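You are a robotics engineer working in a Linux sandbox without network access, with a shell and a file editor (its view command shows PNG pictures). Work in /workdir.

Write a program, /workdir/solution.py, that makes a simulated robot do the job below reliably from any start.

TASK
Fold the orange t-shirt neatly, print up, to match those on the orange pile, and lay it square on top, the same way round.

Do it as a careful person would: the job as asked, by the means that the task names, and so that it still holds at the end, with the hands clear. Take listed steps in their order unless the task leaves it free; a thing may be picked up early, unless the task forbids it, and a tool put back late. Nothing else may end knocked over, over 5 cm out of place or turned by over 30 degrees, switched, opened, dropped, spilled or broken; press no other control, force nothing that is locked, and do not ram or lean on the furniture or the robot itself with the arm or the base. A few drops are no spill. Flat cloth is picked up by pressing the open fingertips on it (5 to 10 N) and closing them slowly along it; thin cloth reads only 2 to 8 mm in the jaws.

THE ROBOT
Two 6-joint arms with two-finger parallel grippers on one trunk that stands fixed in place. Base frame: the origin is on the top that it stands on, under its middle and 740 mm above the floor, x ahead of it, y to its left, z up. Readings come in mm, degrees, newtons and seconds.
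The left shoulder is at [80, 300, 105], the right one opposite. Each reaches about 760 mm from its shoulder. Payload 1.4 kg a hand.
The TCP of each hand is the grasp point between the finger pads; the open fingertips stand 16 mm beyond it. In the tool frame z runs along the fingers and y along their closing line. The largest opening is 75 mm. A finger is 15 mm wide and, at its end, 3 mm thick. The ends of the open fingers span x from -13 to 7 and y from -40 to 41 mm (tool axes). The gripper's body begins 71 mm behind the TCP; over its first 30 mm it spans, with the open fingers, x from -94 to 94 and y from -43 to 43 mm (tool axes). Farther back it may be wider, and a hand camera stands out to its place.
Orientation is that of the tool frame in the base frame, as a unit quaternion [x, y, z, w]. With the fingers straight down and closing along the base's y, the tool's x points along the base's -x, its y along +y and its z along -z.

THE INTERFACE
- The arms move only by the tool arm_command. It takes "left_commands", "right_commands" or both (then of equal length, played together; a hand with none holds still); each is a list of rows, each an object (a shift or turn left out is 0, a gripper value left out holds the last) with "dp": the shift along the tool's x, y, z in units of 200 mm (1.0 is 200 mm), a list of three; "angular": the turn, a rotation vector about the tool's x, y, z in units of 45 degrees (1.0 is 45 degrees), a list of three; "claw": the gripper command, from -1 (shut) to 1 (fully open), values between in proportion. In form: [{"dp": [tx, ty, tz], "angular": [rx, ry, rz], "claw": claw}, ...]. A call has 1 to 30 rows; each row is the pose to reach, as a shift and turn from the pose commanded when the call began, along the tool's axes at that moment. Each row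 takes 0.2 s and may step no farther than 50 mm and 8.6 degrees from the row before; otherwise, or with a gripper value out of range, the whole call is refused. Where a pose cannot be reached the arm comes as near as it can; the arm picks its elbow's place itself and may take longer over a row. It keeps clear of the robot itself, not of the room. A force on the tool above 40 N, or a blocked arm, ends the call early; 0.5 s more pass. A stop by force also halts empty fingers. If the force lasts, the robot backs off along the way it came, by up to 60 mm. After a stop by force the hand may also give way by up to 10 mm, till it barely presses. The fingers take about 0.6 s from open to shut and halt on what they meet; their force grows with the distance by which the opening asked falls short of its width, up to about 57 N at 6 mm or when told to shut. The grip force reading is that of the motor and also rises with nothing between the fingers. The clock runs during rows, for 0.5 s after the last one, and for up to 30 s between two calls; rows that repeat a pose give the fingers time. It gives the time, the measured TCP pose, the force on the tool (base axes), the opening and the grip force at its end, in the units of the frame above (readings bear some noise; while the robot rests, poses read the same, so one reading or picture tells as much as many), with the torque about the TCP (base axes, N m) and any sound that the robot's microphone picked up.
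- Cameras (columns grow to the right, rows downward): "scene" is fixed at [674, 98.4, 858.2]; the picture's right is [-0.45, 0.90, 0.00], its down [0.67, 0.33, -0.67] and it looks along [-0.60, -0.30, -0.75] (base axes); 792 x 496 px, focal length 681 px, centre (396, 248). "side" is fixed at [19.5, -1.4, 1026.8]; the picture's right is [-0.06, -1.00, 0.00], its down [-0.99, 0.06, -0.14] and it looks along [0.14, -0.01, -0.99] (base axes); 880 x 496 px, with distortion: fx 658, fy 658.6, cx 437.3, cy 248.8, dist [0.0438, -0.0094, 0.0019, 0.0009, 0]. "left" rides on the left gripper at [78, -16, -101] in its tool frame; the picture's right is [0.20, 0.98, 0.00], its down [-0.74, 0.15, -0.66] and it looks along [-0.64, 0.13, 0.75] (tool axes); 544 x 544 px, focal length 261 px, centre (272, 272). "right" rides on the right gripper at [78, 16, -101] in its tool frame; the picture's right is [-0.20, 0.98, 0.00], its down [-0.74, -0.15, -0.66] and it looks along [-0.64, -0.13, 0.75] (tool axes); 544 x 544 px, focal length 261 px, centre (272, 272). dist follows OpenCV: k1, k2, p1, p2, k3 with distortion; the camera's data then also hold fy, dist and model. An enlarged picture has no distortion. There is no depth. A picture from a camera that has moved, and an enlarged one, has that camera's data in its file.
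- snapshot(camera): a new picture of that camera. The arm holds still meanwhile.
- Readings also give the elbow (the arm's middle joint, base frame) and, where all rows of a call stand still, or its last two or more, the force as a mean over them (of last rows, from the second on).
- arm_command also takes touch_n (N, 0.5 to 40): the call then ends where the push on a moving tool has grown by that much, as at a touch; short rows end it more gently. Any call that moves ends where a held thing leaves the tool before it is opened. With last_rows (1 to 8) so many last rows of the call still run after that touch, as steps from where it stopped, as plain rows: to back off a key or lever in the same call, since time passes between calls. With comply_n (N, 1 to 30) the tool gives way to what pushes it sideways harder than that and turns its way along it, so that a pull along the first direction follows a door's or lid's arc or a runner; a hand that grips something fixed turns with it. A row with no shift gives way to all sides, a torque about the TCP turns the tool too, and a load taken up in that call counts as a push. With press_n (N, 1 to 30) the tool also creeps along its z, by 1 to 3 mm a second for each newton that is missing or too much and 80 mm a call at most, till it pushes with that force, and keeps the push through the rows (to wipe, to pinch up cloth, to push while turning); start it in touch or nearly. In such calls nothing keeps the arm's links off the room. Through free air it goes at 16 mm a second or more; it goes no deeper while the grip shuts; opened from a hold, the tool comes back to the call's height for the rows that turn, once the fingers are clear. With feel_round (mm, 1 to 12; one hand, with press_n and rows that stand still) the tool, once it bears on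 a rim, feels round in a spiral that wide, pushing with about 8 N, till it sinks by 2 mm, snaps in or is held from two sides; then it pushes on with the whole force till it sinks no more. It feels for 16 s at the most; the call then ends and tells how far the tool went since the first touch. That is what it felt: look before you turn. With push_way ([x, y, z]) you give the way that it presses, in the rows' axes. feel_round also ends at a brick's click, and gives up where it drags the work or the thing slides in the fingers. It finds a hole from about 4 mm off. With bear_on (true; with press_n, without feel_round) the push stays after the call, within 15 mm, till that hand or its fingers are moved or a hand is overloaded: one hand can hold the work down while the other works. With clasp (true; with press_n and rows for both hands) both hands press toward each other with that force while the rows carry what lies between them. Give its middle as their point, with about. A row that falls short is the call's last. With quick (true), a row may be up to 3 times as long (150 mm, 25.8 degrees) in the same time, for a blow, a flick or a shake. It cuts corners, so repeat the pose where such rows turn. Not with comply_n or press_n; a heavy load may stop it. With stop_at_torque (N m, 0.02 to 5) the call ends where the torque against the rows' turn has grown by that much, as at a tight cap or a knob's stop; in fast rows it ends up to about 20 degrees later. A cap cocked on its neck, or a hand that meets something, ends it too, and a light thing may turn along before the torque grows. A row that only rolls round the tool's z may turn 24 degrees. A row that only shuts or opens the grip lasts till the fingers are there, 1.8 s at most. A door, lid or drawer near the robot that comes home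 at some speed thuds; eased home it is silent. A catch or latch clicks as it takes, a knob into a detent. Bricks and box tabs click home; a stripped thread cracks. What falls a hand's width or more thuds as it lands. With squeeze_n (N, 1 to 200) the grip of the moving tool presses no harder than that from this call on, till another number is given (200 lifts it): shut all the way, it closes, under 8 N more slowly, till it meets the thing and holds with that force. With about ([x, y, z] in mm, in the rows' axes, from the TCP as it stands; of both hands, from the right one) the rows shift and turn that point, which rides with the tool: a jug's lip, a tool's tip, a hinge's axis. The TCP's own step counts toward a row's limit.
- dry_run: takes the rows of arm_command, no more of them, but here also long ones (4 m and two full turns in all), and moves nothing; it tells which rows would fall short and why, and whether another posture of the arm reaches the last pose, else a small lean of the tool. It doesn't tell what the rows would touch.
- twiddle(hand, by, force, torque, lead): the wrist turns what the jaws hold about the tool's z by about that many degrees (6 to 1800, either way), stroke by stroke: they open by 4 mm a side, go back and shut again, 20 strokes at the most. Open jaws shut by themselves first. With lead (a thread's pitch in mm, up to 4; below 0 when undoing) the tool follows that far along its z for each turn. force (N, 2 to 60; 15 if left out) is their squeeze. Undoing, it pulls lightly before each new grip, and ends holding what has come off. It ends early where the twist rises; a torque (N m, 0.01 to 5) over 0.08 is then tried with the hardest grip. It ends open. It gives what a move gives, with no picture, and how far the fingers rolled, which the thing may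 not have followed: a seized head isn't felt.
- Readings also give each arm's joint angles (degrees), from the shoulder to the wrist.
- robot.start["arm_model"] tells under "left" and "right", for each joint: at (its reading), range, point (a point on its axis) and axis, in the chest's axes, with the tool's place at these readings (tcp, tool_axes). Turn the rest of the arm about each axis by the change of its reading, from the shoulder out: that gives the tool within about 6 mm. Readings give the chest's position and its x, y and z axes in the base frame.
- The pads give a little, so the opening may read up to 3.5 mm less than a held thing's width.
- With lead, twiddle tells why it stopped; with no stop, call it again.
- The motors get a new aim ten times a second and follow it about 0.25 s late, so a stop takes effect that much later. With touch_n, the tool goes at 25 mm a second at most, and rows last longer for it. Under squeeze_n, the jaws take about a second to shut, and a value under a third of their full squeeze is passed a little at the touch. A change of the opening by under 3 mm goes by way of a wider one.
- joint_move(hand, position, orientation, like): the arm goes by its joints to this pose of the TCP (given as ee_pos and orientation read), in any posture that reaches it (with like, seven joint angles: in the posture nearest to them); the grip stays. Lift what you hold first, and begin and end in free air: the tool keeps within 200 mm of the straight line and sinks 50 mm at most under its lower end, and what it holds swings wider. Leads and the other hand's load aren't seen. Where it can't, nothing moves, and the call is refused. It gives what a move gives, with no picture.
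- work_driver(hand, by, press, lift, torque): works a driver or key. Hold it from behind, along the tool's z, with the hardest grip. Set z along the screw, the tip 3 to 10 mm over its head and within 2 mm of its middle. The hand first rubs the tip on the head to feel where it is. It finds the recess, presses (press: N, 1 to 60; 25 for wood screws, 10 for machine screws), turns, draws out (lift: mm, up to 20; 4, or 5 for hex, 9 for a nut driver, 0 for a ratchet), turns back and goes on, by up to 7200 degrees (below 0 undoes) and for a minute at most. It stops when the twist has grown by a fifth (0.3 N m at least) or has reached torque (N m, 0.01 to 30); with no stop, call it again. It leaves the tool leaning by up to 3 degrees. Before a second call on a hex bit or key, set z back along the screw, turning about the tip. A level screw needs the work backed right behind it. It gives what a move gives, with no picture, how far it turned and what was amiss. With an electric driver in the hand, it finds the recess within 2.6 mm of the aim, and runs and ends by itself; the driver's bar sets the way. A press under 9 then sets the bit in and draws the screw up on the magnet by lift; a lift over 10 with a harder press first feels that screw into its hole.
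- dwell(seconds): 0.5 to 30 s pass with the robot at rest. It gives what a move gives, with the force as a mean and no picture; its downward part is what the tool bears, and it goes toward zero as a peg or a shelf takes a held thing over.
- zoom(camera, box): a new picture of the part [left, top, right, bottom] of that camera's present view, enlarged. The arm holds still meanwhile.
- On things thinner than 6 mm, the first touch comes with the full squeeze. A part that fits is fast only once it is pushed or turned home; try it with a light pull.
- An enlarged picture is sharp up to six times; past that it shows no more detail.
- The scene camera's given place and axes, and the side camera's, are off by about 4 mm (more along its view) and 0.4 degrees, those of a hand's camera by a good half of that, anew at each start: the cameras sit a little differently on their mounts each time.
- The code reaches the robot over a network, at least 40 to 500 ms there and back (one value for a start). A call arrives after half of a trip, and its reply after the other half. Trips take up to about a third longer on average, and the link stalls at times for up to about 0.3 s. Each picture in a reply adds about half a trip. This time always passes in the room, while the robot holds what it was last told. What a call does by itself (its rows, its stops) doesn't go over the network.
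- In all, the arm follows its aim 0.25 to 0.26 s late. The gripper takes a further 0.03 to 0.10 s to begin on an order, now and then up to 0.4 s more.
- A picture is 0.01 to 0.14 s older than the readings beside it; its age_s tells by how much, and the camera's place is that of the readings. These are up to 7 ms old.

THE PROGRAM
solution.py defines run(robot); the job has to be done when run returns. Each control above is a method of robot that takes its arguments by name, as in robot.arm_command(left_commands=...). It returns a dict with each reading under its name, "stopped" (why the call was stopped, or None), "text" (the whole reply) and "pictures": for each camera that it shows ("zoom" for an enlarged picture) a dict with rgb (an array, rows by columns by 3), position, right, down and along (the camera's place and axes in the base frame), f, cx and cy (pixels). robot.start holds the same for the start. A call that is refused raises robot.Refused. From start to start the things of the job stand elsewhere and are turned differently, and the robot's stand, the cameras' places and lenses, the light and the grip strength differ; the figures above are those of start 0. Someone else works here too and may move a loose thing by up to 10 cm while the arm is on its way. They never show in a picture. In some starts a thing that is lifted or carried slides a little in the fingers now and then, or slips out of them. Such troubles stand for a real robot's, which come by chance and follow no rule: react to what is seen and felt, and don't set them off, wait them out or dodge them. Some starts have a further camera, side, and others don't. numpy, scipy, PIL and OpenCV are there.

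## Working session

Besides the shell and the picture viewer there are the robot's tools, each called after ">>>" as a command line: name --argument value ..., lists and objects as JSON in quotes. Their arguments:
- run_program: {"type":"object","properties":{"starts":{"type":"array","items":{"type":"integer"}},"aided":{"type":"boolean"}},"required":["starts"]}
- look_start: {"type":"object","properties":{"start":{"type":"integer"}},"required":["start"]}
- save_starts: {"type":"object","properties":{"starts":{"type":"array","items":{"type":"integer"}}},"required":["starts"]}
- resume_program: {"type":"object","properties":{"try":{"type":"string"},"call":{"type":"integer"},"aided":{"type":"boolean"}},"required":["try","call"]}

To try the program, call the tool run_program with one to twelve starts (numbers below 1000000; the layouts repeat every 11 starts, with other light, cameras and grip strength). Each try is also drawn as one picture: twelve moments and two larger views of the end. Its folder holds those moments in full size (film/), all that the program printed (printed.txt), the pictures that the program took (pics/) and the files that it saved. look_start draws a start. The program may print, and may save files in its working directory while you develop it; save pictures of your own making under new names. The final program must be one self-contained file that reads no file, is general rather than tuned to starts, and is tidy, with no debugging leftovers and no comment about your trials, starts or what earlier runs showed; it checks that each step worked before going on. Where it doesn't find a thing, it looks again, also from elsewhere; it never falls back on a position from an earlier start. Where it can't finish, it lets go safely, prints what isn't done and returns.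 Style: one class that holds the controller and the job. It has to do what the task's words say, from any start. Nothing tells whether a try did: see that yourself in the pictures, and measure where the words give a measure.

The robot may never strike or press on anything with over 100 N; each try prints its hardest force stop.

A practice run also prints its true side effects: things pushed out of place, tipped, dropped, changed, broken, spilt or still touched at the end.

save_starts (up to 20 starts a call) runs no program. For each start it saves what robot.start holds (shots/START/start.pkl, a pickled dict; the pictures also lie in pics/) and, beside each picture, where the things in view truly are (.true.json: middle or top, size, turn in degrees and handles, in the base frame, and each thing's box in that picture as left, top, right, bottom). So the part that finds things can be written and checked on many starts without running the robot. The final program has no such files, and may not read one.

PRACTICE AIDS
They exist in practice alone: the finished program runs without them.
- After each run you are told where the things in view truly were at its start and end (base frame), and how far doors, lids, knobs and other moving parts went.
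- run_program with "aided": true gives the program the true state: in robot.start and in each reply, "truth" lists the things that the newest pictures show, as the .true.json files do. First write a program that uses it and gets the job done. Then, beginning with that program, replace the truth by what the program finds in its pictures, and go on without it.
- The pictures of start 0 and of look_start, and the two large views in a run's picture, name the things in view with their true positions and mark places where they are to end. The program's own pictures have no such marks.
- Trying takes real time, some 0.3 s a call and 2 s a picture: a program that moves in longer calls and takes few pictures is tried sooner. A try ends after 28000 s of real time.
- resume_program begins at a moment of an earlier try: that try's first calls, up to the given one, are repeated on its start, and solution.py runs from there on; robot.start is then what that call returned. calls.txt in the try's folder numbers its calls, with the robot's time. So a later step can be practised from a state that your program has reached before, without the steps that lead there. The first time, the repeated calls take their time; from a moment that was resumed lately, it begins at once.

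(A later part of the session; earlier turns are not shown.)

View /workdir/v/m.jpg

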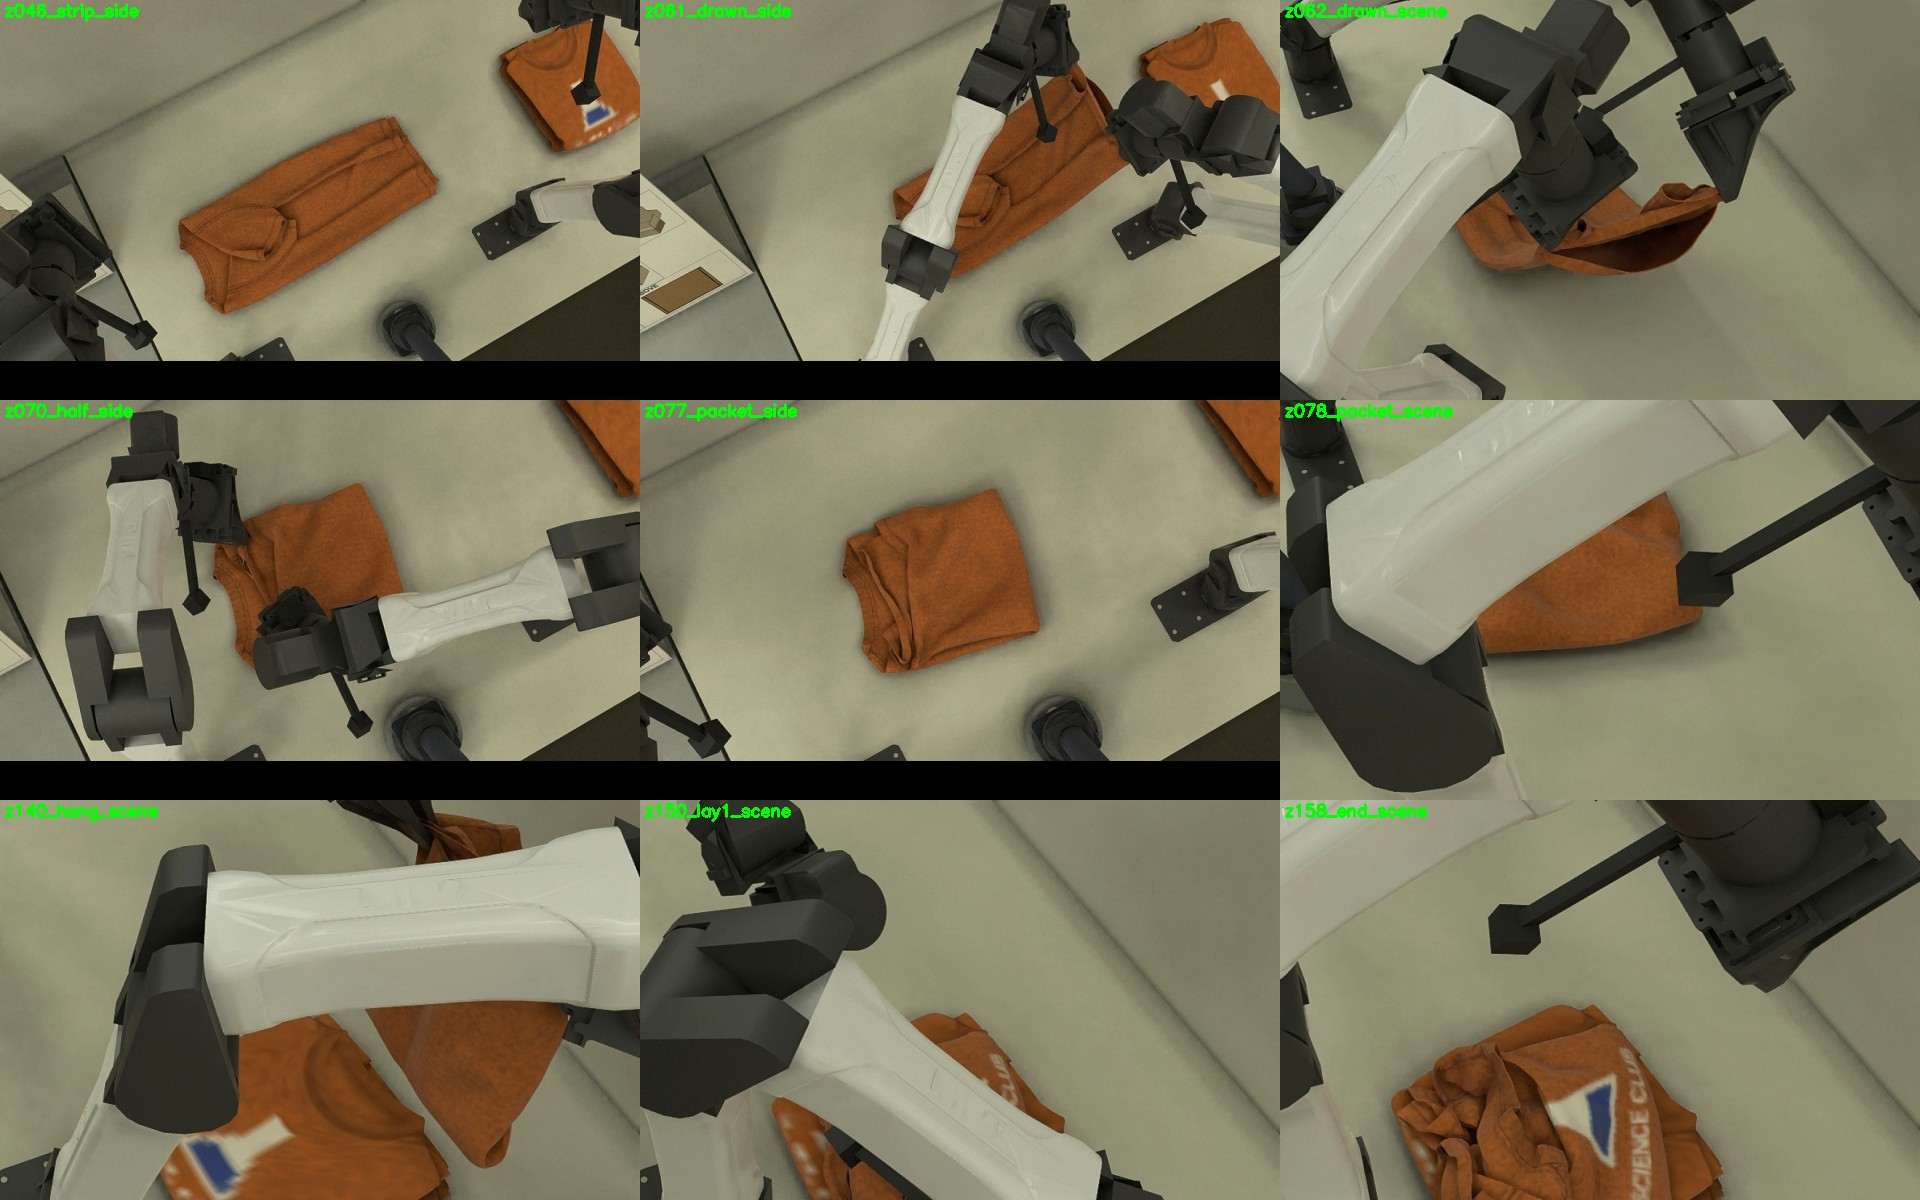

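```bash
cd /workdir; cp -r src src_v8; wc -l src/*.py; cat src/a_head.py src/b_motion.py
```

```text
  139 src/a_head.py
  315 src/b_motion.py
  282 src/c_vision.py
  663 src/d_job.py
  114 src/z_dev.py
   15 src/z_push.py
 1528 total
"""Fold the orange t-shirt like those on its pile and lay it square on top.

Lengths are in mm and angles in degrees, in the robot's base frame.
"""
from contextlib import suppress
from itertools import product

import cv2
import numpy as np
from scipy import ndimage, optimize
from scipy.spatial.distance import cdist
from scipy.spatial.transform import Rotation, Slerp

HANDS = ('left', 'right')
SIDE = {'left': 1, 'right': -1}
OTHER = {'left': 'right', 'right': 'left'}
BASE = {hand: np.array([60., 300 * SIDE[hand], 105]) for hand in HANDS}
UP = np.array([0., 0, 1])
UPPER_ARM, FOREARM, WRIST, ELBOW_BEND = 264.1, 252.2, 74.2, 13.75
JOINT_LOW = np.array([-145, -84, 44, -85, -85, -115])
JOINT_HIGH = np.array([145, 114, 171, 85, 85, 115])
JAW = 45

# The top view: a map of the table with x upward and y to the left.
CELL = 2.
MAP_X, MAP_Y = np.meshgrid(np.arange(680, -200, -CELL), np.arange(860, -860, -CELL), indexing='ij')

# Half the shirt's pattern, as (across from its middle, down from the top of the collar).
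COLLAR, SHOULDER, SLEEVE_TIP, CUFF, ARMPIT, HEM = map(np.array, (
    (52., 0), (148., 45), (260., 135), (199., 218), (166., 196), (166., 474)))
PATTERN = np.array([(0, 13), (30, 10), COLLAR, (60, 12), SHOULDER, (206, 85),
                    SLEEVE_TIP, CUFF, ARMPIT, HEM, (0, HEM[1])])
FOLDED_WIDTH, FOLDED_LENGTH = 215., 244.
STRIP_WIDTH = 204.  # With its sides folded in; it spreads a little when it is folded in half.
TWO_LAYERS, FOUR_LAYERS, EIGHT_LAYERS = 2.65, 3.9, 5.5  # The least that the jaws read on them.

# The fingertips' ways, as (distance from where they end, height).
SIDEWAYS = [(360, 430), (360, 365), (185, 190), (0, 32)]
HALVING = [(265, 195), (205, 195), (155, 160), (100, 113), (50, 66), (0, 24)]
STACKING = [(212, 255), (212, 230), (212, 205), (172, 178), (130, 143), (88, 105), (45, 62), (0, 22)]
TRAILING = 366.  # How far the collar trails behind the hands when they draw the strip by its raised hem.
SHOULDER_GRIP = np.array([78., 34])  # On the folded shirt.

FLASK_DOWN = 163.  # The blue of the print, on the pattern.
FLASK = np.array([-73., 5])  # The blue of the print on a shirt of the pile, as (towards the collar, left).
PILE_TOP, PACKET_TOP = 41., 72.


def wrap(angle, period=360):
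    return (angle + period / 2) % period - period / 2


def unit(vector):
    return vector / max(np.linalg.norm(vector), 1e-9)


def heading(vector):
    return np.degrees(np.arctan2(vector[..., 1], vector[..., 0]))


def towards(angle):
    return np.stack([np.cos(np.radians(angle)), np.sin(np.radians(angle))], -1)


def resample(line, step):
    """Points at even steps along a polyline."""
    along = np.r_[0, np.cumsum(np.linalg.norm(np.diff(line, axis=0), axis=1))]
    at = np.arange(0, along[-1], step)
    return np.stack([np.interp(at, along, line[:, k]) for k in range(line.shape[1])], 1)


def tool_axes(yaw, lean):
    """Tool frames: fingers down, back of the hand to `yaw`, then tipped towards the vector `lean`."""
    yaw, lean = np.radians(yaw), np.radians(lean)
    tip = Rotation.from_rotvec(np.c_[lean[:, 1], -lean[:, 0], 0 * yaw])
    return (tip * Rotation.from_rotvec(yaw[:, None] * UP)).as_matrix() @ np.diag([-1., 1, -1])


def solve_arm(hand, at, axes):
    """For tool poses: whether the joints allow each, and balls (x, y, z, radius) that cover the arm."""
    def dot(a, b):
        return (a * b).sum(-1)

    def on_tool(*point):
        return at + axes @ np.array(point, float)

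    wrist = on_tool(-44, 0, -166)
    swing = heading(wrist - BASE[hand])
    out = np.c_[towards(swing), 0 * swing]
    across = np.cross(UP, out)
    fingers = axes[:, :, 2]
    pitch = np.arctan2(dot(fingers, out), -fingers[:, 2])
    front = out * np.cos(pitch)[:, None] + UP * np.sin(pitch)[:, None]
    knuckle = wrist + WRIST * np.cross(front, across)
    shoulder = BASE[hand] + 20 * out
    far, high = dot(knuckle - shoulder, out), (knuckle - shoulder)[:, 2]
    cosine = (far ** 2 + high ** 2 - UPPER_ARM ** 2 - FOREARM ** 2) / (2 * UPPER_ARM * FOREARM)
    bend = np.arccos(np.clip(cosine, -1, 1))
    lift = np.arctan2(far, high) - np.arctan2(FOREARM * np.sin(bend), UPPER_ARM + FOREARM * np.cos(bend))
    roll = np.arctan2(dot(np.cross(-front, axes[:, :, 0]), fingers), dot(-front, axes[:, :, 0]))
    joints = np.c_[swing, np.degrees(lift), np.degrees(bend) + ELBOW_BEND,
                   wrap(180 - np.degrees(pitch + lift + bend) - ELBOW_BEND),
                   np.degrees(np.arcsin(np.clip(dot(fingers, across), -1, 1))), np.degrees(roll)]
    allowed = ((joints > JOINT_LOW) & (joints < JOINT_HIGH)).all(1)
    elbow = shoulder + UPPER_ARM * (out * np.sin(lift)[:, None] + UP * np.cos(lift)[:, None])
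    parts = [(shoulder, elbow, 5, 42), (elbow, knuckle, 6, 42), (wrist, wrist + 75 * front, 2, 35),
             (wrist, on_tool(-44, 0, -105), 2, 36),
             (on_tool(-75, -28, -80), on_tool(-75, 28, -80), 2, 22),
             (on_tool(-10, -28, -65), on_tool(-10, 28, -65), 2, 22),
             (on_tool(25, 0, -110), on_tool(80, -16 * SIDE[hand], -101), 2, 20),
             (on_tool(-12, 0, -25), on_tool(-3, 0, 5), 2, 18)]
    balls = [np.c_[a + (b - a) * k, np.full(len(at), radius)]
             for a, b, count, radius in parts for k in np.linspace(0, 1, count)]
    return allowed, np.stack(balls, 1)


def arm_gaps(left, right):
    """The gap between the arms for each pairing of their postures, given as balls."""
    gaps = cdist(left[..., :3].reshape(-1, 3), right[..., :3].reshape(-1, 3))
    gaps -= left[..., 3].reshape(-1, 1)
    gaps -= right[..., 3].ravel()
    return gaps.reshape(left.shape[:2] + right.shape[:2]).min((1, 3))


class ShirtFolder:
    """The arms' controller, the cameras' reading and the job."""

    def __init__(self, robot):
        self.robot = robot
        self.state = robot.start
        self.cameras = [name for name in ('side', 'scene') if name in robot.start['pictures']]
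        self.sent, self.aim = {}, {hand: np.full(7, 75.) for hand in HANDS}
        self.adopt_readings()
        self.wall = self.edge = self.limit = np.inf
        self.hem_side = self.pile_side = -1
        self.rest_joints = {}
        self.home = self.pile = None
        self.top, self.offset, self.unsure = PILE_TOP, np.zeros(3), False  # The pile's height; its top print's pose on it.

    # ------------------------------------------------------------------ moving

    def pose(self, hand):
        return (np.array(self.state[hand + '_ee_pos'], float),
                Rotation.from_quat(self.state[hand + '_orientation']).as_matrix())

    def free(self, hand, at, axes):
        """Which tool poses are in reach and clear of the wall, the table, the camera pole and the arm itself."""
        allowed, balls = solve_arm(hand, at, axes)
        x, y, z, radius = np.moveaxis(balls, -1, 0)
        foot = np.sqrt((x - BASE[hand][0]) ** 2 + (y - BASE[hand][1]) ** 2 + np.maximum(z - 150, 0) ** 2) - radius
        camera = np.linalg.norm(balls[:, :5, :3] - balls[:, -3:-2, :3], axis=2) - radius[:, :5] - radius[:, -3:-2]
        return (allowed & ((x + radius).max(1) < self.wall - 14) & ((np.hypot(x, y) - radius).min(1) > 32)
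                & (foot[:, -8:].min(1) > 64) & (camera.min(1) > 20)
                & ((z - radius)[:, :-2].min(1) > np.minimum(at[:, 2] - 10, 12)))

    def postures(self, hand, aims):
        """Tool frames for aims (x, y, z, yaw, lean x, lean y), each tipped no more than it must be."""
        tips = np.r_[np.arange(0, 130, 1.5), np.arange(-1.5, -40, -1.5)]
        every = np.repeat(aims, len(tips), 0)
        lean = every[:, 4:6] + np.tile(tips, len(aims))[:, None] * towards(heading(every[:, :3] - BASE[hand]))
        axes = tool_axes(every[:, 3], lean)
        good = self.free(hand, every[:, :3], axes).reshape(len(aims), -1)
        if not good.any(1).all():
            raise RuntimeError(f'the {hand} hand cannot reach {np.round(aims[np.argmin(good.any(1))])}')
        least = np.argmin(np.where(good, np.abs(tips), np.inf), 1)
        return axes.reshape(len(aims), -1, 3, 3)[np.arange(len(aims)), least]

    def plan(self, legs, step=48, turn=8.3, floor=-np.inf):
        """Poses, row by row, for straight legs. A leg gives each hand its new at, yaw, lean or jaw.

        Under `floor` a hand only presses, and keeps the posture that it has there.
        """
        hands = [hand for hand in HANDS if any(hand in leg for leg in legs)]
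        aim = {hand: self.aim[hand] for hand in hands}
        path = {hand: [(*self.sent[hand], 0)] for hand in hands}
        knots = np.linspace(0, 1, 13)
        for leg in legs:
            lines, cost = {}, np.zeros(len(knots) - 1)
            for hand in hands:
                goal, end = leg.get(hand, {}), aim[hand].copy()
                end[:3] = goal.get('at', end[:3] + goal.get('by', 0))
                end[3] = goal.get('yaw', end[3])
                end[4:6] = goal.get('lean', end[4:6])
                end[6] = goal.get('jaw', end[6])
                aims = aim[hand] + knots[:, None] * (end - aim[hand])
                cost = np.maximum(cost, np.linalg.norm(aims[1, :3] - aims[0, :3]) / leg.get('step', step))
                aims[:, 2] = np.maximum(aims[:, 2], floor)
                frames = Rotation.from_matrix([path[hand][-1][1], *self.postures(hand, aims[1:])])
                cost = np.maximum(cost, np.degrees((frames[:-1].inv() * frames[1:]).magnitude()) / turn)
                lines[hand] = aim[hand], end, Slerp(knots, frames)
                aim[hand] = end
            spent = np.r_[0, np.cumsum(cost + 1e-6)]
            count = max(int(np.ceil(spent[-1] - 1e-3)), leg.get('rows', 1))
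            for share in np.interp(np.arange(1, count + 1) / count * spent[-1], spent, knots):
                for hand, (begin, end, frames) in lines.items():
                    now = begin + share * (end - begin)
                    path[hand].append((now[:3], frames(share).as_matrix(), now[6] if leg.get('slowly') else end[6]))
        return {hand: rows[1:] for hand, rows in path.items()}, aim

    def commands(self, path):
        """Poses as rows relative to the poses last commanded."""
        rows = {}
        for hand, poses in path.items():
            at, axes = self.sent[hand]
            rows[hand + '_commands'] = [
                {'dp': (axes.T @ (to - at) / 200).tolist(),
                 'angular': (np.degrees(Rotation.from_matrix(axes.T @ frame).as_rotvec()) / 45).tolist(),
                 'claw': float(jaw / 37.5 - 1)} for to, frame, jaw in poses]
        return rows

    def move(self, *legs, quick=False, floor=-np.inf):
        """Play the legs; raises RuntimeError where the arms did not get to the end."""
        path, aim = self.plan(legs, 140, 25) if quick else self.plan(legs, floor=floor)
        for first in range(0, len(next(iter(path.values()))), 30):
            part = {hand: poses[first:first + 30] for hand, poses in path.items()}
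            self.state = self.robot.arm_command(**self.commands(part), **({'quick': True} if quick else {}))
            self.sent.update({hand: poses[-1][:2] for hand, poses in part.items()})
            lag = max(np.linalg.norm(self.lag(hand)) for hand in part)
            if self.state['stopped'] or 'out of reach' in self.state['text'] or lag > 60:
                self.adopt_readings(part)
                raise RuntimeError(f"a move ended early ({self.state['stopped'] or 'it fell short'})")
        self.aim.update(aim)

    def lag(self, hand):
        """How far the soft arm has stayed behind its command."""
        return self.sent[hand][0] - self.pose(hand)[0]

    def adopt_readings(self, hands=HANDS):
        """Take the measured poses for the commanded ones, as after a stop."""
        for hand in hands:
            at, axes = self.sent[hand] = self.pose(hand)
            lean = np.degrees(np.arccos(np.clip(-axes[2, 2], -1, 1))) * unit(axes[:2, 2])
            back = tool_axes(np.zeros(1), lean[None])[0].T @ axes[:, 0]
            outward = self.outward(hand, at)
            yaw = outward + wrap(-heading(back) - outward)
            self.aim[hand] = np.r_[at, yaw, lean, self.aim[hand][6]]

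    def passable(self, *legs):
        """Whether the arms could play these legs without meeting each other."""
        try:
            path, _ = self.plan(legs)
        except RuntimeError:
            return False
        rows = len(next(iter(path.values())))
        some = np.unique(np.linspace(0, rows - 1, 30).round().astype(int))
        path = {hand: [poses[k] for k in some] for hand, poses in path.items()}
        poses = ([self.sent[hand]] + path.get(hand, [self.sent[hand]] * len(some)) for hand in HANDS)
        gaps = np.diag(arm_gaps(*(solve_arm(hand, *(np.array([pose[k] for pose in rows]) for k in (0, 1)))[1]
                                  for hand, rows in zip(HANDS, poses))))
        return (gaps.min() > min(gaps[0], gaps[-1], 45) - 12
                and 'short' not in self.robot.dry_run(**self.commands(path))['text'])

    @staticmethod
    def outward(hand, at):
        return heading(np.asarray(at[:2]) - BASE[hand][:2])

    @staticmethod
    def ahead(at):
        """The place, or one before it from where a hand gets round its own foot."""
        return np.maximum(at, [240, -np.inf, 0])

    def resting(self, hand):
        """A place from where the arm hides little of the table."""
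        at = [320, 345 * SIDE[hand], 360]
        return {'at': at, 'yaw': self.outward(hand, at), 'lean': 0, 'jaw': JAW}

    def swing(self, hand, goal):
        """Take one hand round its own foot to a goal, at the greater of the two heights."""
        here, there = self.aim[hand], np.r_[goal['at'], goal['yaw'], np.zeros(2) + goal['lean']]
        half = (here[:6] + there) / 2
        out = half[:2] - BASE[hand][:2]
        via = np.r_[BASE[hand][:2] + max(np.linalg.norm(out), 270) * unit(out), max(here[2], there[2])]
        self.move({hand: {'at': via, 'yaw': self.rolled(hand, via, half[3]), 'lean': half[4:]}}, {hand: goal})

    def travel(self, *legs):
        """Play the legs with the hands together or in turn, whichever keeps them apart; false where neither does."""
        in_turn = [[{hand: leg[hand]} for leg in legs] for hand in legs[0]]
        orders = (in_turn, in_turn[::-1])
        for way in (legs, *(sum(order, []) for order in orders), *(sum(zip(*order), ()) for order in orders)):
            if self.passable(*way):
                self.move(*way)
                return True
        return False

    def release(self, hands=HANDS, rest=True, sweep=None):
        """Open the fingers, draw them up out of the cloth and go to rest. A sweep first lays over the edge that they held."""
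        legs = [{**{hand: {'by': UP, 'jaw': JAW if sweep is None else 26} for hand in hands}, 'rows': 3}]
        if sweep is not None:
            legs.append({**{hand: {'by': np.r_[sweep, 0]} for hand in hands}, 'step': 15})
        self.move(*legs, {hand: {'by': 55 * UP} for hand in hands})
        legs = [{hand: {'at': self.ahead(self.aim[hand][:3] + 50 * UP)} for hand in hands}]
        if rest:
            ways = {hand: [max(self.aim[hand][0], 270), max(SIDE[hand] * self.aim[hand][1], 130) * SIDE[hand], 280]
                    for hand in hands}
            legs += [{hand: {'at': at, 'yaw': self.rolled(hand, at, self.aim[hand][3], 90), 'lean': 0} for hand, at in ways.items()},
                     {hand: self.resting(hand) for hand in hands}]
        if not self.travel(*legs):
            self.recover()

    def recover(self):
        """Set down what is held, open both hands and bring them to rest by their joints."""
        def attempt(*legs):
            with suppress(RuntimeError, self.robot.Refused):
                self.move(*legs)

        holding = [hand for hand in HANDS if self.holds(hand) and self.aim[hand][2] > 150]
        if holding:
            attempt(*({hand: {'at': [320, 120 * SIDE[hand], z], 'yaw': -35 * SIDE[hand], 'lean': 0} for hand in holding}
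                      for z in (max(self.aim[hand][2] for hand in holding), 130)))
        waiting = sorted(HANDS, key=lambda hand: -SIDE[hand] * self.aim[hand][1])
        for back in (0, 50, 100):
            for hand in waiting:
                self.aim[hand][6] = JAW
                self.state = self.robot.arm_command(**self.commands({hand: [(*self.sent[hand], JAW)] * 3}))
                aside = back * np.r_[unit(np.array(self.resting(hand)['at'][:2]) - self.aim[hand][:2]), 0]
                attempt({hand: {'by': aside + max(200 - self.aim[hand][2], 0) * UP}})
            waiting = [hand for hand in waiting if not self.swing_home(hand)]
        if waiting:
            raise RuntimeError('an arm is stuck')

    def swing_home(self, hand):
        """Bring a hand to rest by its joints; false where it did not get there."""
        rest = self.resting(hand)
        aim = np.r_[rest['at'], rest['yaw'], 0, 0, JAW]
        axes = self.postures(hand, aim[None])[0]
        try:
            self.state = self.robot.joint_move(hand=hand, position=rest['at'], like=self.rest_joints[hand],
                                               orientation=Rotation.from_matrix(axes).as_quat().tolist())
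        except self.robot.Refused:
            return False
        self.aim[hand], self.sent[hand] = aim, (aim[:3], axes)
        if np.linalg.norm(self.lag(hand)) > 30:
            self.adopt_readings([hand])
            return False
        return True

    # ---------------------------------------------------------------- pinching

    def pinch_poses(self, hand, spot, inward, height=0, play=25, jaw=JAW, backs=(180, 0)):
        """Ways to set both fingertips at `spot`, closing across the direction `inward`, as (cost, goal)."""
        back, skew, tip = (grid.ravel() for grid in np.meshgrid(
            backs, play * np.arange(-2.4, 2.5, .4), np.arange(-25, 41, 5.), indexing='ij'))
        outward = self.outward(hand, spot)
        yaw = outward + wrap(inward + back + skew - outward)
        lean = tip[:, None] * towards(yaw)
        axes = tool_axes(yaw, lean)
        at = np.r_[spot, height] - 16 * axes[:, :, 2] * [1, 1, 0]
        good = self.free(hand, at + 5 * UP, axes) & self.free(hand, at + 85 * UP, axes) & (np.abs(yaw - outward) < 110)
        cost = (skew / play) ** 2 + (tip / 25) ** 2 + ((yaw - outward) / 110) ** 2
        return [(cost[k], {'at': at[k] + 70 * UP, 'yaw': yaw[k], 'lean': lean[k], 'jaw': jaw}) for k in np.flatnonzero(good)]

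    def best_pair(self, ways, drops=(0,)):
        """From the hands' (cost, goal) lists, the cheapest goals that keep the arms apart: (cost, goals)."""
        ways = {hand: sorted(options, key=lambda way: way[0])[:150] for hand, options in ways.items()}
        if not all(ways.values()):
            return np.inf, None

        def balls(hand, drop):
            if hand not in ways:
                return solve_arm(hand, *(part[None] for part in self.sent[hand]))[1]
            at, yaw, lean = (np.array([goal[key] for _, goal in ways[hand]]) for key in ('at', 'yaw', 'lean'))
            return solve_arm(hand, at - drop * UP, tool_axes(yaw, lean))[1]

        gaps = np.min([arm_gaps(balls('left', drop), balls('right', drop)) for drop in drops], 0)
        costs = np.add.outer(*([cost for cost, _ in ways.get(hand, [(0, None)])] for hand in HANDS))
        costs = costs + np.exp((48 - gaps) / 12)
        best = np.unravel_index(np.argmin(costs), costs.shape)
        return costs[best], {hand: ways[hand][k][1] for hand, k in zip(HANDS, best) if hand in ways}

    def keep_apart(self, stops):
        """Legs through stops of {hand: (place of the pinch, yaw)}, with the hands turned and tipped to stay apart."""
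        change = np.array(list(product((-10, 0, 10), *[(-21, -12, -5, 0, 5, 12, 21)] * 2)))
        last, legs = {hand: np.r_[0, self.aim[hand][4:6]] for hand in HANDS}, []
        for stop in stops:
            ways = {}
            for hand, (tip, yaw) in stop.items():
                new = last[hand] + change
                axes = tool_axes(yaw + new[:, 0], new[:, 1:])
                at = tip - 12 * axes[:, :, 2]
                cost = (change ** 2).sum(1) / 900 + (new ** 2) @ [1 / 400, 1 / 3600, 1 / 3600]
                ways[hand] = [(cost[k], {'at': at[k], 'yaw': yaw + new[k, 0], 'lean': new[k, 1:]})
                              for k in np.flatnonzero(self.free(hand, at, axes))]
            goals = self.best_pair(ways)[1]
            if not goals:
                raise RuntimeError('the arms cannot pass each other')
            last = {hand: np.r_[goal['yaw'] - stop[hand][1], goal['lean']] for hand, goal in goals.items()}
            legs.append(goals)
        return legs

    def hover(self, goals):
        """Bring open hands to their goals from above, or from farther apart; false where there is no way."""
        middle = np.mean([goal['at'] for goal in goals.values()], 0)
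        ways = [{hand: self.ahead(goal['at'] + 40 * UP) for hand, goal in goals.items()}]
        ways += [{hand: goal['at'] + up * UP + apart * unit(goal['at'] - middle) for hand, goal in goals.items()}
                 for up, apart in ((40, 0), (30, 25), (80, 25), (80, 60))]
        return any(self.travel({hand: {**goal, 'at': way[hand]} for hand, goal in goals.items()}, goals) for way in ways)

    def pinch(self, goals, height=0, lift=45, slide=(0, 0)):
        """From their goals, press the open fingertips on the cloth, close them slowly along it and lift a little.

        A slide of the hands while they close keeps one finger where it is, so that it does not draw the cloth along.
        """
        depths = {hand: min((np.sum((goal['at'] - BASE[hand])[:2] ** 2) + 230 ** 2) / 1e4, 38) for hand, goal in goals.items()}

        def above(rise, pressing, shift=slide, **more):
            return {hand: {'at': np.r_[goal['at'][:2] + shift, height + 20 + rise - pressing * depths[hand]], **more}
                    for hand, goal in goals.items()}

        lifting = {**above(0, 1, jaw=0), 'rows': 3}, above(5, 0), {**above(lift, 0), 'step': 30}
        try:
            self.move(above(8, 0, 0), {**above(2, 1, 0), 'step': 15}, above(1.6, 1, 0),
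                      {**above(.6, 1, jaw=0), 'rows': 5, 'slowly': True}, *lifting, floor=height + 16)
        except RuntimeError:
            if 'held thing' not in (self.state['stopped'] or ''):
                raise
            self.move(*lifting, floor=height + 16)

    def holds(self, hand):
        return self.aim[hand][6] < 10 and self.state[hand + '_grip_width'] > .8

    def pinch_any(self, *choices, height=0, lift=45, slide=(0, 0), least=0, view=None, **options):
        """Pinch by the best of some choices of {hand: (spot, inward)}; gives {hand: its error of aim}, or None.

        With a view of the shirt, each hand corrects its aim by its own camera.
        A hand whose jaws read under `least` has missed the lower layers and pinches again.
        """
        found = []
        for grips in choices:
            cost, goals = self.best_pair({hand: self.pinch_poses(hand, *grip, height, **options)
                                          for hand, grip in grips.items()}, (-15, 65))
            found.append((cost, cost - sum(SIDE[hand] * spot[1] for hand, (spot, _) in grips.items()) / 100, goals, grips))
        for cost, _, goals, grips in sorted(found, key=lambda way: way[1]):
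            if cost < 30 and self.hover(goals):
                errors = {hand: self.aim_error(hand, view, spot) if view else np.zeros(2) for hand, (spot, _) in grips.items()}
                goals = {hand: {**goal, 'at': goal['at'] - np.r_[errors[hand], 0]} for hand, goal in goals.items()}
                self.pinch(goals, height, lift, slide)
                for wider in (10, 20, 30):
                    thin = {hand: goal for hand, goal in goals.items() if self.state[hand + '_grip_width'] < least}
                    if thin:
                        self.move({hand: {'by': (10 - lift) * UP} for hand in thin},
                                  {**{hand: {'jaw': min(goal['jaw'] + wider, 75)} for hand, goal in thin.items()}, 'rows': 3},
                                  {hand: {'at': goal['at']} for hand, goal in thin.items()})
                        self.pinch(thin, height, lift, slide)
                if all(map(self.holds, goals)):
                    return errors
                self.release(list(goals))
                break
        return None

    def rolled(self, hand, at, yaw, most=103):
        """The yaw nearest to the one asked that the wrist allows here."""
        outward = self.outward(hand, at)
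        return np.clip(yaw, outward - most, outward + most)
```

```bash
cd /workdir; cat src/c_vision.py
```

```text
    # ----------------------------------------------------------------- looking

    @staticmethod
    def project(picture, points):
        """Column, row and depth of base-frame points in a picture."""
        ray = points - np.asarray(picture['position'])
        depth = ray @ np.asarray(picture['along'])
        x, y = (ray @ np.asarray(picture[axis]) / np.maximum(depth, 1) for axis in ('right', 'down'))
        if picture.get('dist') is not None:
            k1, k2, p1, p2, k3 = picture['dist']
            r = np.minimum(x * x + y * y, 3)
            gain = 1 + k1 * r + k2 * r ** 2 + k3 * r ** 3
            x, y = (x * gain + 2 * p1 * x * y + p2 * (r + 2 * x * x),
                    y * gain + p1 * (r + 2 * y * y) + 2 * p2 * x * y)
        return picture['cx'] + picture['f'] * x, picture['cy'] + picture.get('fy', picture['f']) * y, depth

    @staticmethod
    def orange(rgb):
        shade = np.log(cv2.GaussianBlur(rgb.astype('f4'), (0, 0), .7) + 4)
        return (shade[..., 0] - shade[..., 1] > .33) & (shade[..., 1] - shade[..., 2] > .3)

    def top_view(self, picture, height):
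        """A picture laid on the map at a height: what is orange, what is in sight, and its colours."""
        rgb = np.ascontiguousarray(picture['rgb'])
        arms = [solve_arm(hand, *(part[None] for part in self.pose(hand)))[1][0] for hand in HANDS]
        posts = [np.c_[np.linspace([x, y, 0], [x, y, top], 40), np.full(40, radius)]
                 for x, y, top, radius in ((0, 0, 950, 18), (60, 300, 105, 36), (60, -300, 105, 36))]
        balls = np.vstack(arms + posts)
        hidden = np.zeros(rgb.shape[:2], 'u1')
        for column, row, depth, radius in zip(*self.project(picture, balls[:, :3]), balls[:, 3]):
            if depth > 60 and max(abs(column), abs(row)) < 5000:
                cv2.circle(hidden, (int(column), int(row)), int((radius + 14) * picture['f'] / depth), 1, -1)
        cloth = self.orange(rgb)
        column, row, depth = self.project(picture, np.dstack([MAP_X, MAP_Y, np.full_like(MAP_X, height)]))

        def onto_map(image):
            return cv2.remap(image, column.astype('f4') - .5, row.astype('f4') - .5, cv2.INTER_LINEAR)

        seen = (onto_map(((hidden == 0) | ndimage.binary_fill_holes(cloth)).astype('f4')) > .9) & (depth > 0)
        return (onto_map(cloth.astype('f4')) > .5) & seen, seen, onto_map(rgb)

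    def snapshot(self, camera):
        return self.robot.snapshot(camera=camera)['pictures'][camera]

    def look(self, height=5):
        """The shirt as the fixed cameras see it: its mask, outline, print, and where the table is in sight."""
        cloth, seen = np.zeros((2,) + MAP_X.shape, bool)
        rgb = np.zeros(MAP_X.shape + (3,), 'u1')
        for camera in self.cameras:
            orange, visible, colours = self.top_view(self.snapshot(camera), height)
            new = visible & ~seen
            cloth[new], rgb[new] = orange[new], colours[new]
            seen |= visible
        cloth &= np.abs(MAP_Y) < 360
        labels, count = ndimage.label(ndimage.binary_fill_holes(ndimage.binary_closing(cloth, iterations=2)))
        if not count:
            raise RuntimeError('the shirt is not in sight')
        mask = labels == 1 + np.argmax(np.bincount(labels.ravel())[1:])
        border = max(cv2.findContours(mask.astype('u1'), cv2.RETR_EXTERNAL, cv2.CHAIN_APPROX_NONE)[0], key=len)[:, 0]
        border = np.c_[MAP_X[border[:, 1], 0], MAP_Y[0, border[:, 0]]]
        outline = resample(ndimage.gaussian_filter1d(border, 1.2, axis=0, mode='wrap'), 4)
        printed = ndimage.binary_erosion(mask, iterations=4) & ~cloth & seen & (rgb[..., 2] > 1.8 * np.median(rgb[cloth][:, 2]))
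        return {'mask': mask, 'seen': seen, 'rgb': rgb, 'outline': outline, 'print': printed,
                'points': np.c_[MAP_X[mask], MAP_Y[mask]], 'height': height,
                'outside': CELL * (ndimage.distance_transform_edt(~mask) - ndimage.distance_transform_edt(mask))}

    def rim(self, picture, height, spot, radius):
        """Points near a spot where a picture shows the cloth's edge against the table."""
        cloth, _, rgb = self.top_view(picture, height)
        near = cloth & (np.hypot(MAP_X - spot[0], MAP_Y - spot[1]) < radius)
        if near.any():
            table = ndimage.binary_opening(~cloth & (rgb.min(2) > .45 * np.median(rgb[near][:, 0])), iterations=3)
            near &= ndimage.binary_dilation(table, iterations=2)
        return np.c_[MAP_X[near], MAP_Y[near]]

    def register(self, rim, view, bulge=0):
        """The small shift that lays points of the cloth's edge on its outline in a view."""
        rim = rim[np.abs(self.sample(view['outside'], rim)) < 32]
        if len(rim) < 25:
            return np.zeros(2)
        return optimize.least_squares(
            lambda shift: np.r_[self.sample(view['outside'], rim + shift) - bulge + CELL, shift, shift],
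            [1., 1], loss='soft_l1', f_scale=4, diff_step=.05).x

    def aim_error(self, hand, view, spot):
        """How far a hand lies from where it reads, by where its camera sees the shirt's outline near a spot."""
        picture = self.snapshot(hand)
        ray = picture['position'] - np.r_[spot, view['height']]
        bulge = view['height'] * (np.linalg.norm(ray) / ray[2] - 1)  # A round edge seen aslant seems wider.
        return self.register(self.rim(picture, view['height'], spot, 90), view, bulge)

    def survey_table(self):
        """Find how far the table goes, and whether a wall or a drop ends it."""
        found = []
        for camera in self.cameras:
            orange, seen, rgb = self.top_view(self.snapshot(camera), 0)
            shade = np.ma.array(np.log(rgb.mean(2) + 4), mask=orange | ~seen | (np.abs(MAP_Y) > 300))
            change = np.abs(shade[:-4] - shade[2:-2]) + np.abs(shade[4:] - shade[2:-2])
            strength = np.ma.median(change, 1).filled(0) * (change.count(1) > 40) * (MAP_X[2:-2, 0] > 380)
            row = np.argmax(strength) + 2
            if strength.max() > .09 and row > 6:
                beyond, before = np.ma.median(shade[max(row - 20, 0):row - 3]), np.ma.median(shade[row + 30:row + 50])
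                found.append((MAP_X[row, 0], bool(beyond - before < -.5)))
        self.edge, drop = found[0] if found else (540., False)
        self.wall = np.inf if drop else self.edge
        self.limit = self.edge - (12 if drop else 56)

    @staticmethod
    def sample(image, points, order=1):
        """Values of a map at table points."""
        cells = [(MAP_X[0, 0] - points[..., 0]) / CELL, (MAP_Y[0, 0] - points[..., 1]) / CELL]
        return ndimage.map_coordinates(image.astype('f4'), cells, order=order, mode='nearest')

    @staticmethod
    def match(outline, shape, usable):
        """Where a piece of the pattern fits the outline best: the error, and a function that places its points."""
        chain = resample(shape, 4)
        centre = chain.mean(0)
        best = (np.inf,)
        for direction in (1, -1):
            index = (np.arange(len(outline))[:, None] + direction * np.arange(len(chain))) % len(outline)
            pieces = outline[index] @ [1, 1j]
            middle = pieces.mean(1, keepdims=True)
            flip = np.array([1, 1j * direction])
            model = (chain - centre) @ flip
            turn = np.exp(1j * np.angle((pieces - middle) @ model.conj()))[:, None]
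            error = np.sqrt(np.mean(np.abs(pieces - middle - turn * model) ** 2, 1))
            error += 1e3 * (1 - usable[index].mean(1))
            k = np.argmin(error)
            if error[k] < best[0]:
                best = error[k], middle[k, 0], turn[k, 0], flip
        error, middle, turn, flip = best

        def place(point):
            z = middle + turn * ((point - centre) @ flip)
            return np.array([z.real, z.imag])

        return error, place

    @staticmethod
    def bends(outline, span=6):
        """How sharply the outline turns at each point; corners are positive, notches negative."""
        ahead, behind = np.roll(outline, -span, 0) - outline, outline - np.roll(outline, span, 0)
        return wrap(heading(ahead) - heading(behind))

    def corner_near(self, view, spot, within=30):
        """The sharpest corner of the outline near a spot, or the spot itself."""
        outline = view['outline']
        distance = np.linalg.norm(outline - spot, axis=1)
        score = np.where(distance < within, self.bends(outline) - distance / 2, -np.inf)
        return outline[np.argmax(score)] if score.max() > 25 else spot

    def grip_at(self, view, tip, depth=18):
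        """A grip on a tip of the cloth: (spot, direction into the cloth), kept on the table and off the wall."""
        points = view['points']
        distance = np.linalg.norm(points - tip, axis=1)
        inward = unit(points[distance < distance.min() + 45].mean(0) - tip)
        spot = tip + depth * inward
        spot[0] = min(spot[0], self.limit)
        return spot, heading(inward)

    def find_sleeve(self, view):
        """A sleeve that lies free on the far side: its tip and where that puts the other shoulder, or None."""
        outline, best = view['outline'], (7.5, None)
        for opening, underarm, splay in product((1, .8, .62), (1, .4), (60, 90, 120)):
            cuff = SLEEVE_TIP + opening * (CUFF - SLEEVE_TIP)
            armpit = cuff + underarm * (ARMPIT - CUFF)
            shape = np.array([(SHOULDER + PATTERN[5]) / 2, PATTERN[5], SLEEVE_TIP, cuff, armpit,
                              armpit + 55 * towards(splay)])
            error, place = self.match(outline, shape, outline[:, 0] > 190)
            error += (1 - opening) * 2 + (1 - underarm) * 2 + abs(splay - 90) / 50
            if error < best[0]:
                best = error, (self.corner_near(view, place(SLEEVE_TIP)), place(SHOULDER * [-1, 1]))
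        return best[1]

    def find_corner(self, view, ends):
        """A free corner from which a straight edge, as long as a hem, runs to one of the held ends: (corner, hand)."""
        outline, found = view['outline'], []
        bends = self.bends(outline, 8)
        peaks = (bends > 55) & (bends == ndimage.maximum_filter1d(bends, 15, mode='wrap'))
        for k, (hand, end), way in product(np.flatnonzero(peaks), ends.items(), (1, -1)):
            corner = self.corner_near(view, outline[k], 15)
            edge = outline[(k + way * np.arange(4, 42)) % len(outline)] - corner
            along = unit(end - corner)
            stray = np.abs(edge @ [-along[1], along[0]]).mean()
            length = np.linalg.norm(end - corner)
            if corner[0] > end[0] + 90 and 170 < length < 350 and edge[-1] @ along > 130 and stray < 22:
                found.append((stray - length / 10, corner, hand))
        return min(found, key=lambda one: one[0])[1:] if found else None

    def find_hem(self, view):
        """Both hem corners, where the hem lies free at its full length."""
        best = (np.inf,)
        for half in (HEM[0], HEM[0] - 12):
            shape = np.array([[half, 360], [half, HEM[1]], [-half, HEM[1]], [-half, 360]])
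            error, place = self.match(view['outline'], shape, view['outline'][:, 0] > 190)
            if error < best[0]:
                best = error, place(shape[1]), place(shape[2])
        return [self.corner_near(view, corner) for corner in best[1:]] if best[0] < 13 else None

    @staticmethod
    def blue(rgb):
        red, green, blue = np.moveaxis(rgb.astype(float), -1, 0)
        return (blue > 1.15 * red) & (blue > 1.08 * green)

    def find_flask(self, view):
        """The middle of the blue in the print, or None where the print does not show."""
        found = view['print'] & self.blue(view['rgb'])
        return np.array([MAP_X[found].mean(), MAP_Y[found].mean()]) if found.sum() > 100 else None

    def read_print(self, picture, near, top):
        """The printed flask nearest to a place: the middle of its blue, the heading of its neck, and the cloth around.

        The heading is None where the neck is hidden, and all is None where no print shows.
        """
        cloth, _, rgb = self.top_view(picture, top)
        labels, _ = ndimage.label(self.blue(rgb))
        found = []
        for label in 1 + np.flatnonzero(np.bincount(labels.ravel())[1:] > 300 / CELL ** 2):
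            flask = np.array([MAP_X[labels == label].mean(), MAP_Y[labels == label].mean()])
            distance = np.hypot(MAP_X - flask[0], MAP_Y - flask[1])
            if cloth[distance < 65].mean() > .3 and np.linalg.norm(flask - near) < 260:
                found.append((flask, distance))
        if not found:
            return None, None, None
        flask, distance = min(found, key=lambda one: np.linalg.norm(one[0] - near))
        around = cloth & (distance < 80)

        def part_at(mask, where):
            labels, _ = ndimage.label(mask)
            return labels == 1 + np.argmax(np.bincount(labels[where], minlength=2)[1:])

        ink = part_at(~cloth & (distance < 75) & (rgb[..., 2] > 1.8 * np.median(rgb[around][:, 2])), distance < 12)
        neck = ink & (distance > 50)
        neck = np.c_[MAP_X[neck], MAP_Y[neck]] - flask
        collar = None
        if len(neck) > 40:
            alike = np.abs(wrap(heading(neck)[:, None] - heading(neck))) < 20
            collar = heading(neck[alike[np.argmax(alike.sum(1))]].mean(0))
        redness = np.log(rgb[..., 0] + 4.) - np.log(rgb[..., 1] + 4.)
        cloth &= redness > .68 * np.median(redness[around])
        cloth = part_at(ndimage.binary_opening(ndimage.binary_fill_holes(
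            ndimage.binary_closing(cloth, iterations=3)), iterations=2), around)
        return flask, collar, np.c_[MAP_X[cloth], MAP_Y[cloth]]

    def on_table(self, lie, points):
        """Pattern points on the table, for a shirt with its collar at lie[:2] and its hem towards lie[2]."""
        points = np.asarray(points, float)
        return lie[:2] + points[..., :1] * self.hem_side * towards(lie[2] - 90) + points[..., 1:] * towards(lie[2])

    def in_pattern(self, lie, points):
        """Table points as (across, down) of a shirt that lies so."""
        return (points - lie[:2]) @ (self.on_table(lie, np.eye(2)) - lie[:2]).T

    def fit_pattern(self, view, down, whole):
        """Fit the pattern, whole or without its near side, to a shirt with its hem roughly towards `down`.

        Gives the lie, how much the shirt is shorter than the pattern, and the misfit of the body and of the sleeves.
        """
        rim = resample(np.vstack([PATTERN[::-1] * [-1, 1], PATTERN[1:]]), 6)
        rim = rim[whole | (rim[:, 0] > -75)]
        distance = view['outside']
        clear = ndimage.binary_erosion(view['seen'], iterations=4) & (MAP_X < self.edge - 8)
        sleeve = (np.abs(rim[:, 0]) > 150) & (rim[:, 1] < 235)
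        lie = np.array([0., 0, down])
        across, along = self.in_pattern(lie, view['points']).T
        side = np.percentile(across[along > along.max() - 180], 98)
        fit = np.r_[self.on_table(lie, [side - HEM[0], along.max() - HEM[1] + 10]), down, 10]

        def laid(fit):
            return self.on_table(fit, rim - np.outer(rim[:, 1] > 260, [0, fit[3]]))

        for scale in (30, 12, 5):
            used = self.sample(clear, laid(fit), 0) > 0
            if used.sum() < 60:
                return fit[:3], 0, np.inf, np.inf
            fit = optimize.least_squares(
                lambda fit: np.r_[self.sample(distance, laid(fit)[used]) * np.where(sleeve[used], .4, 1), fit[3] / 8],
                fit, loss='cauchy', f_scale=scale, x_scale=[1, 1, .2, 1]).x
        error = np.abs(self.sample(distance, laid(fit)))
        return fit[:3], fit[3], np.percentile(error[used & ~sleeve], 95), np.percentile(np.r_[0, error[used & sleeve]], 90)
```

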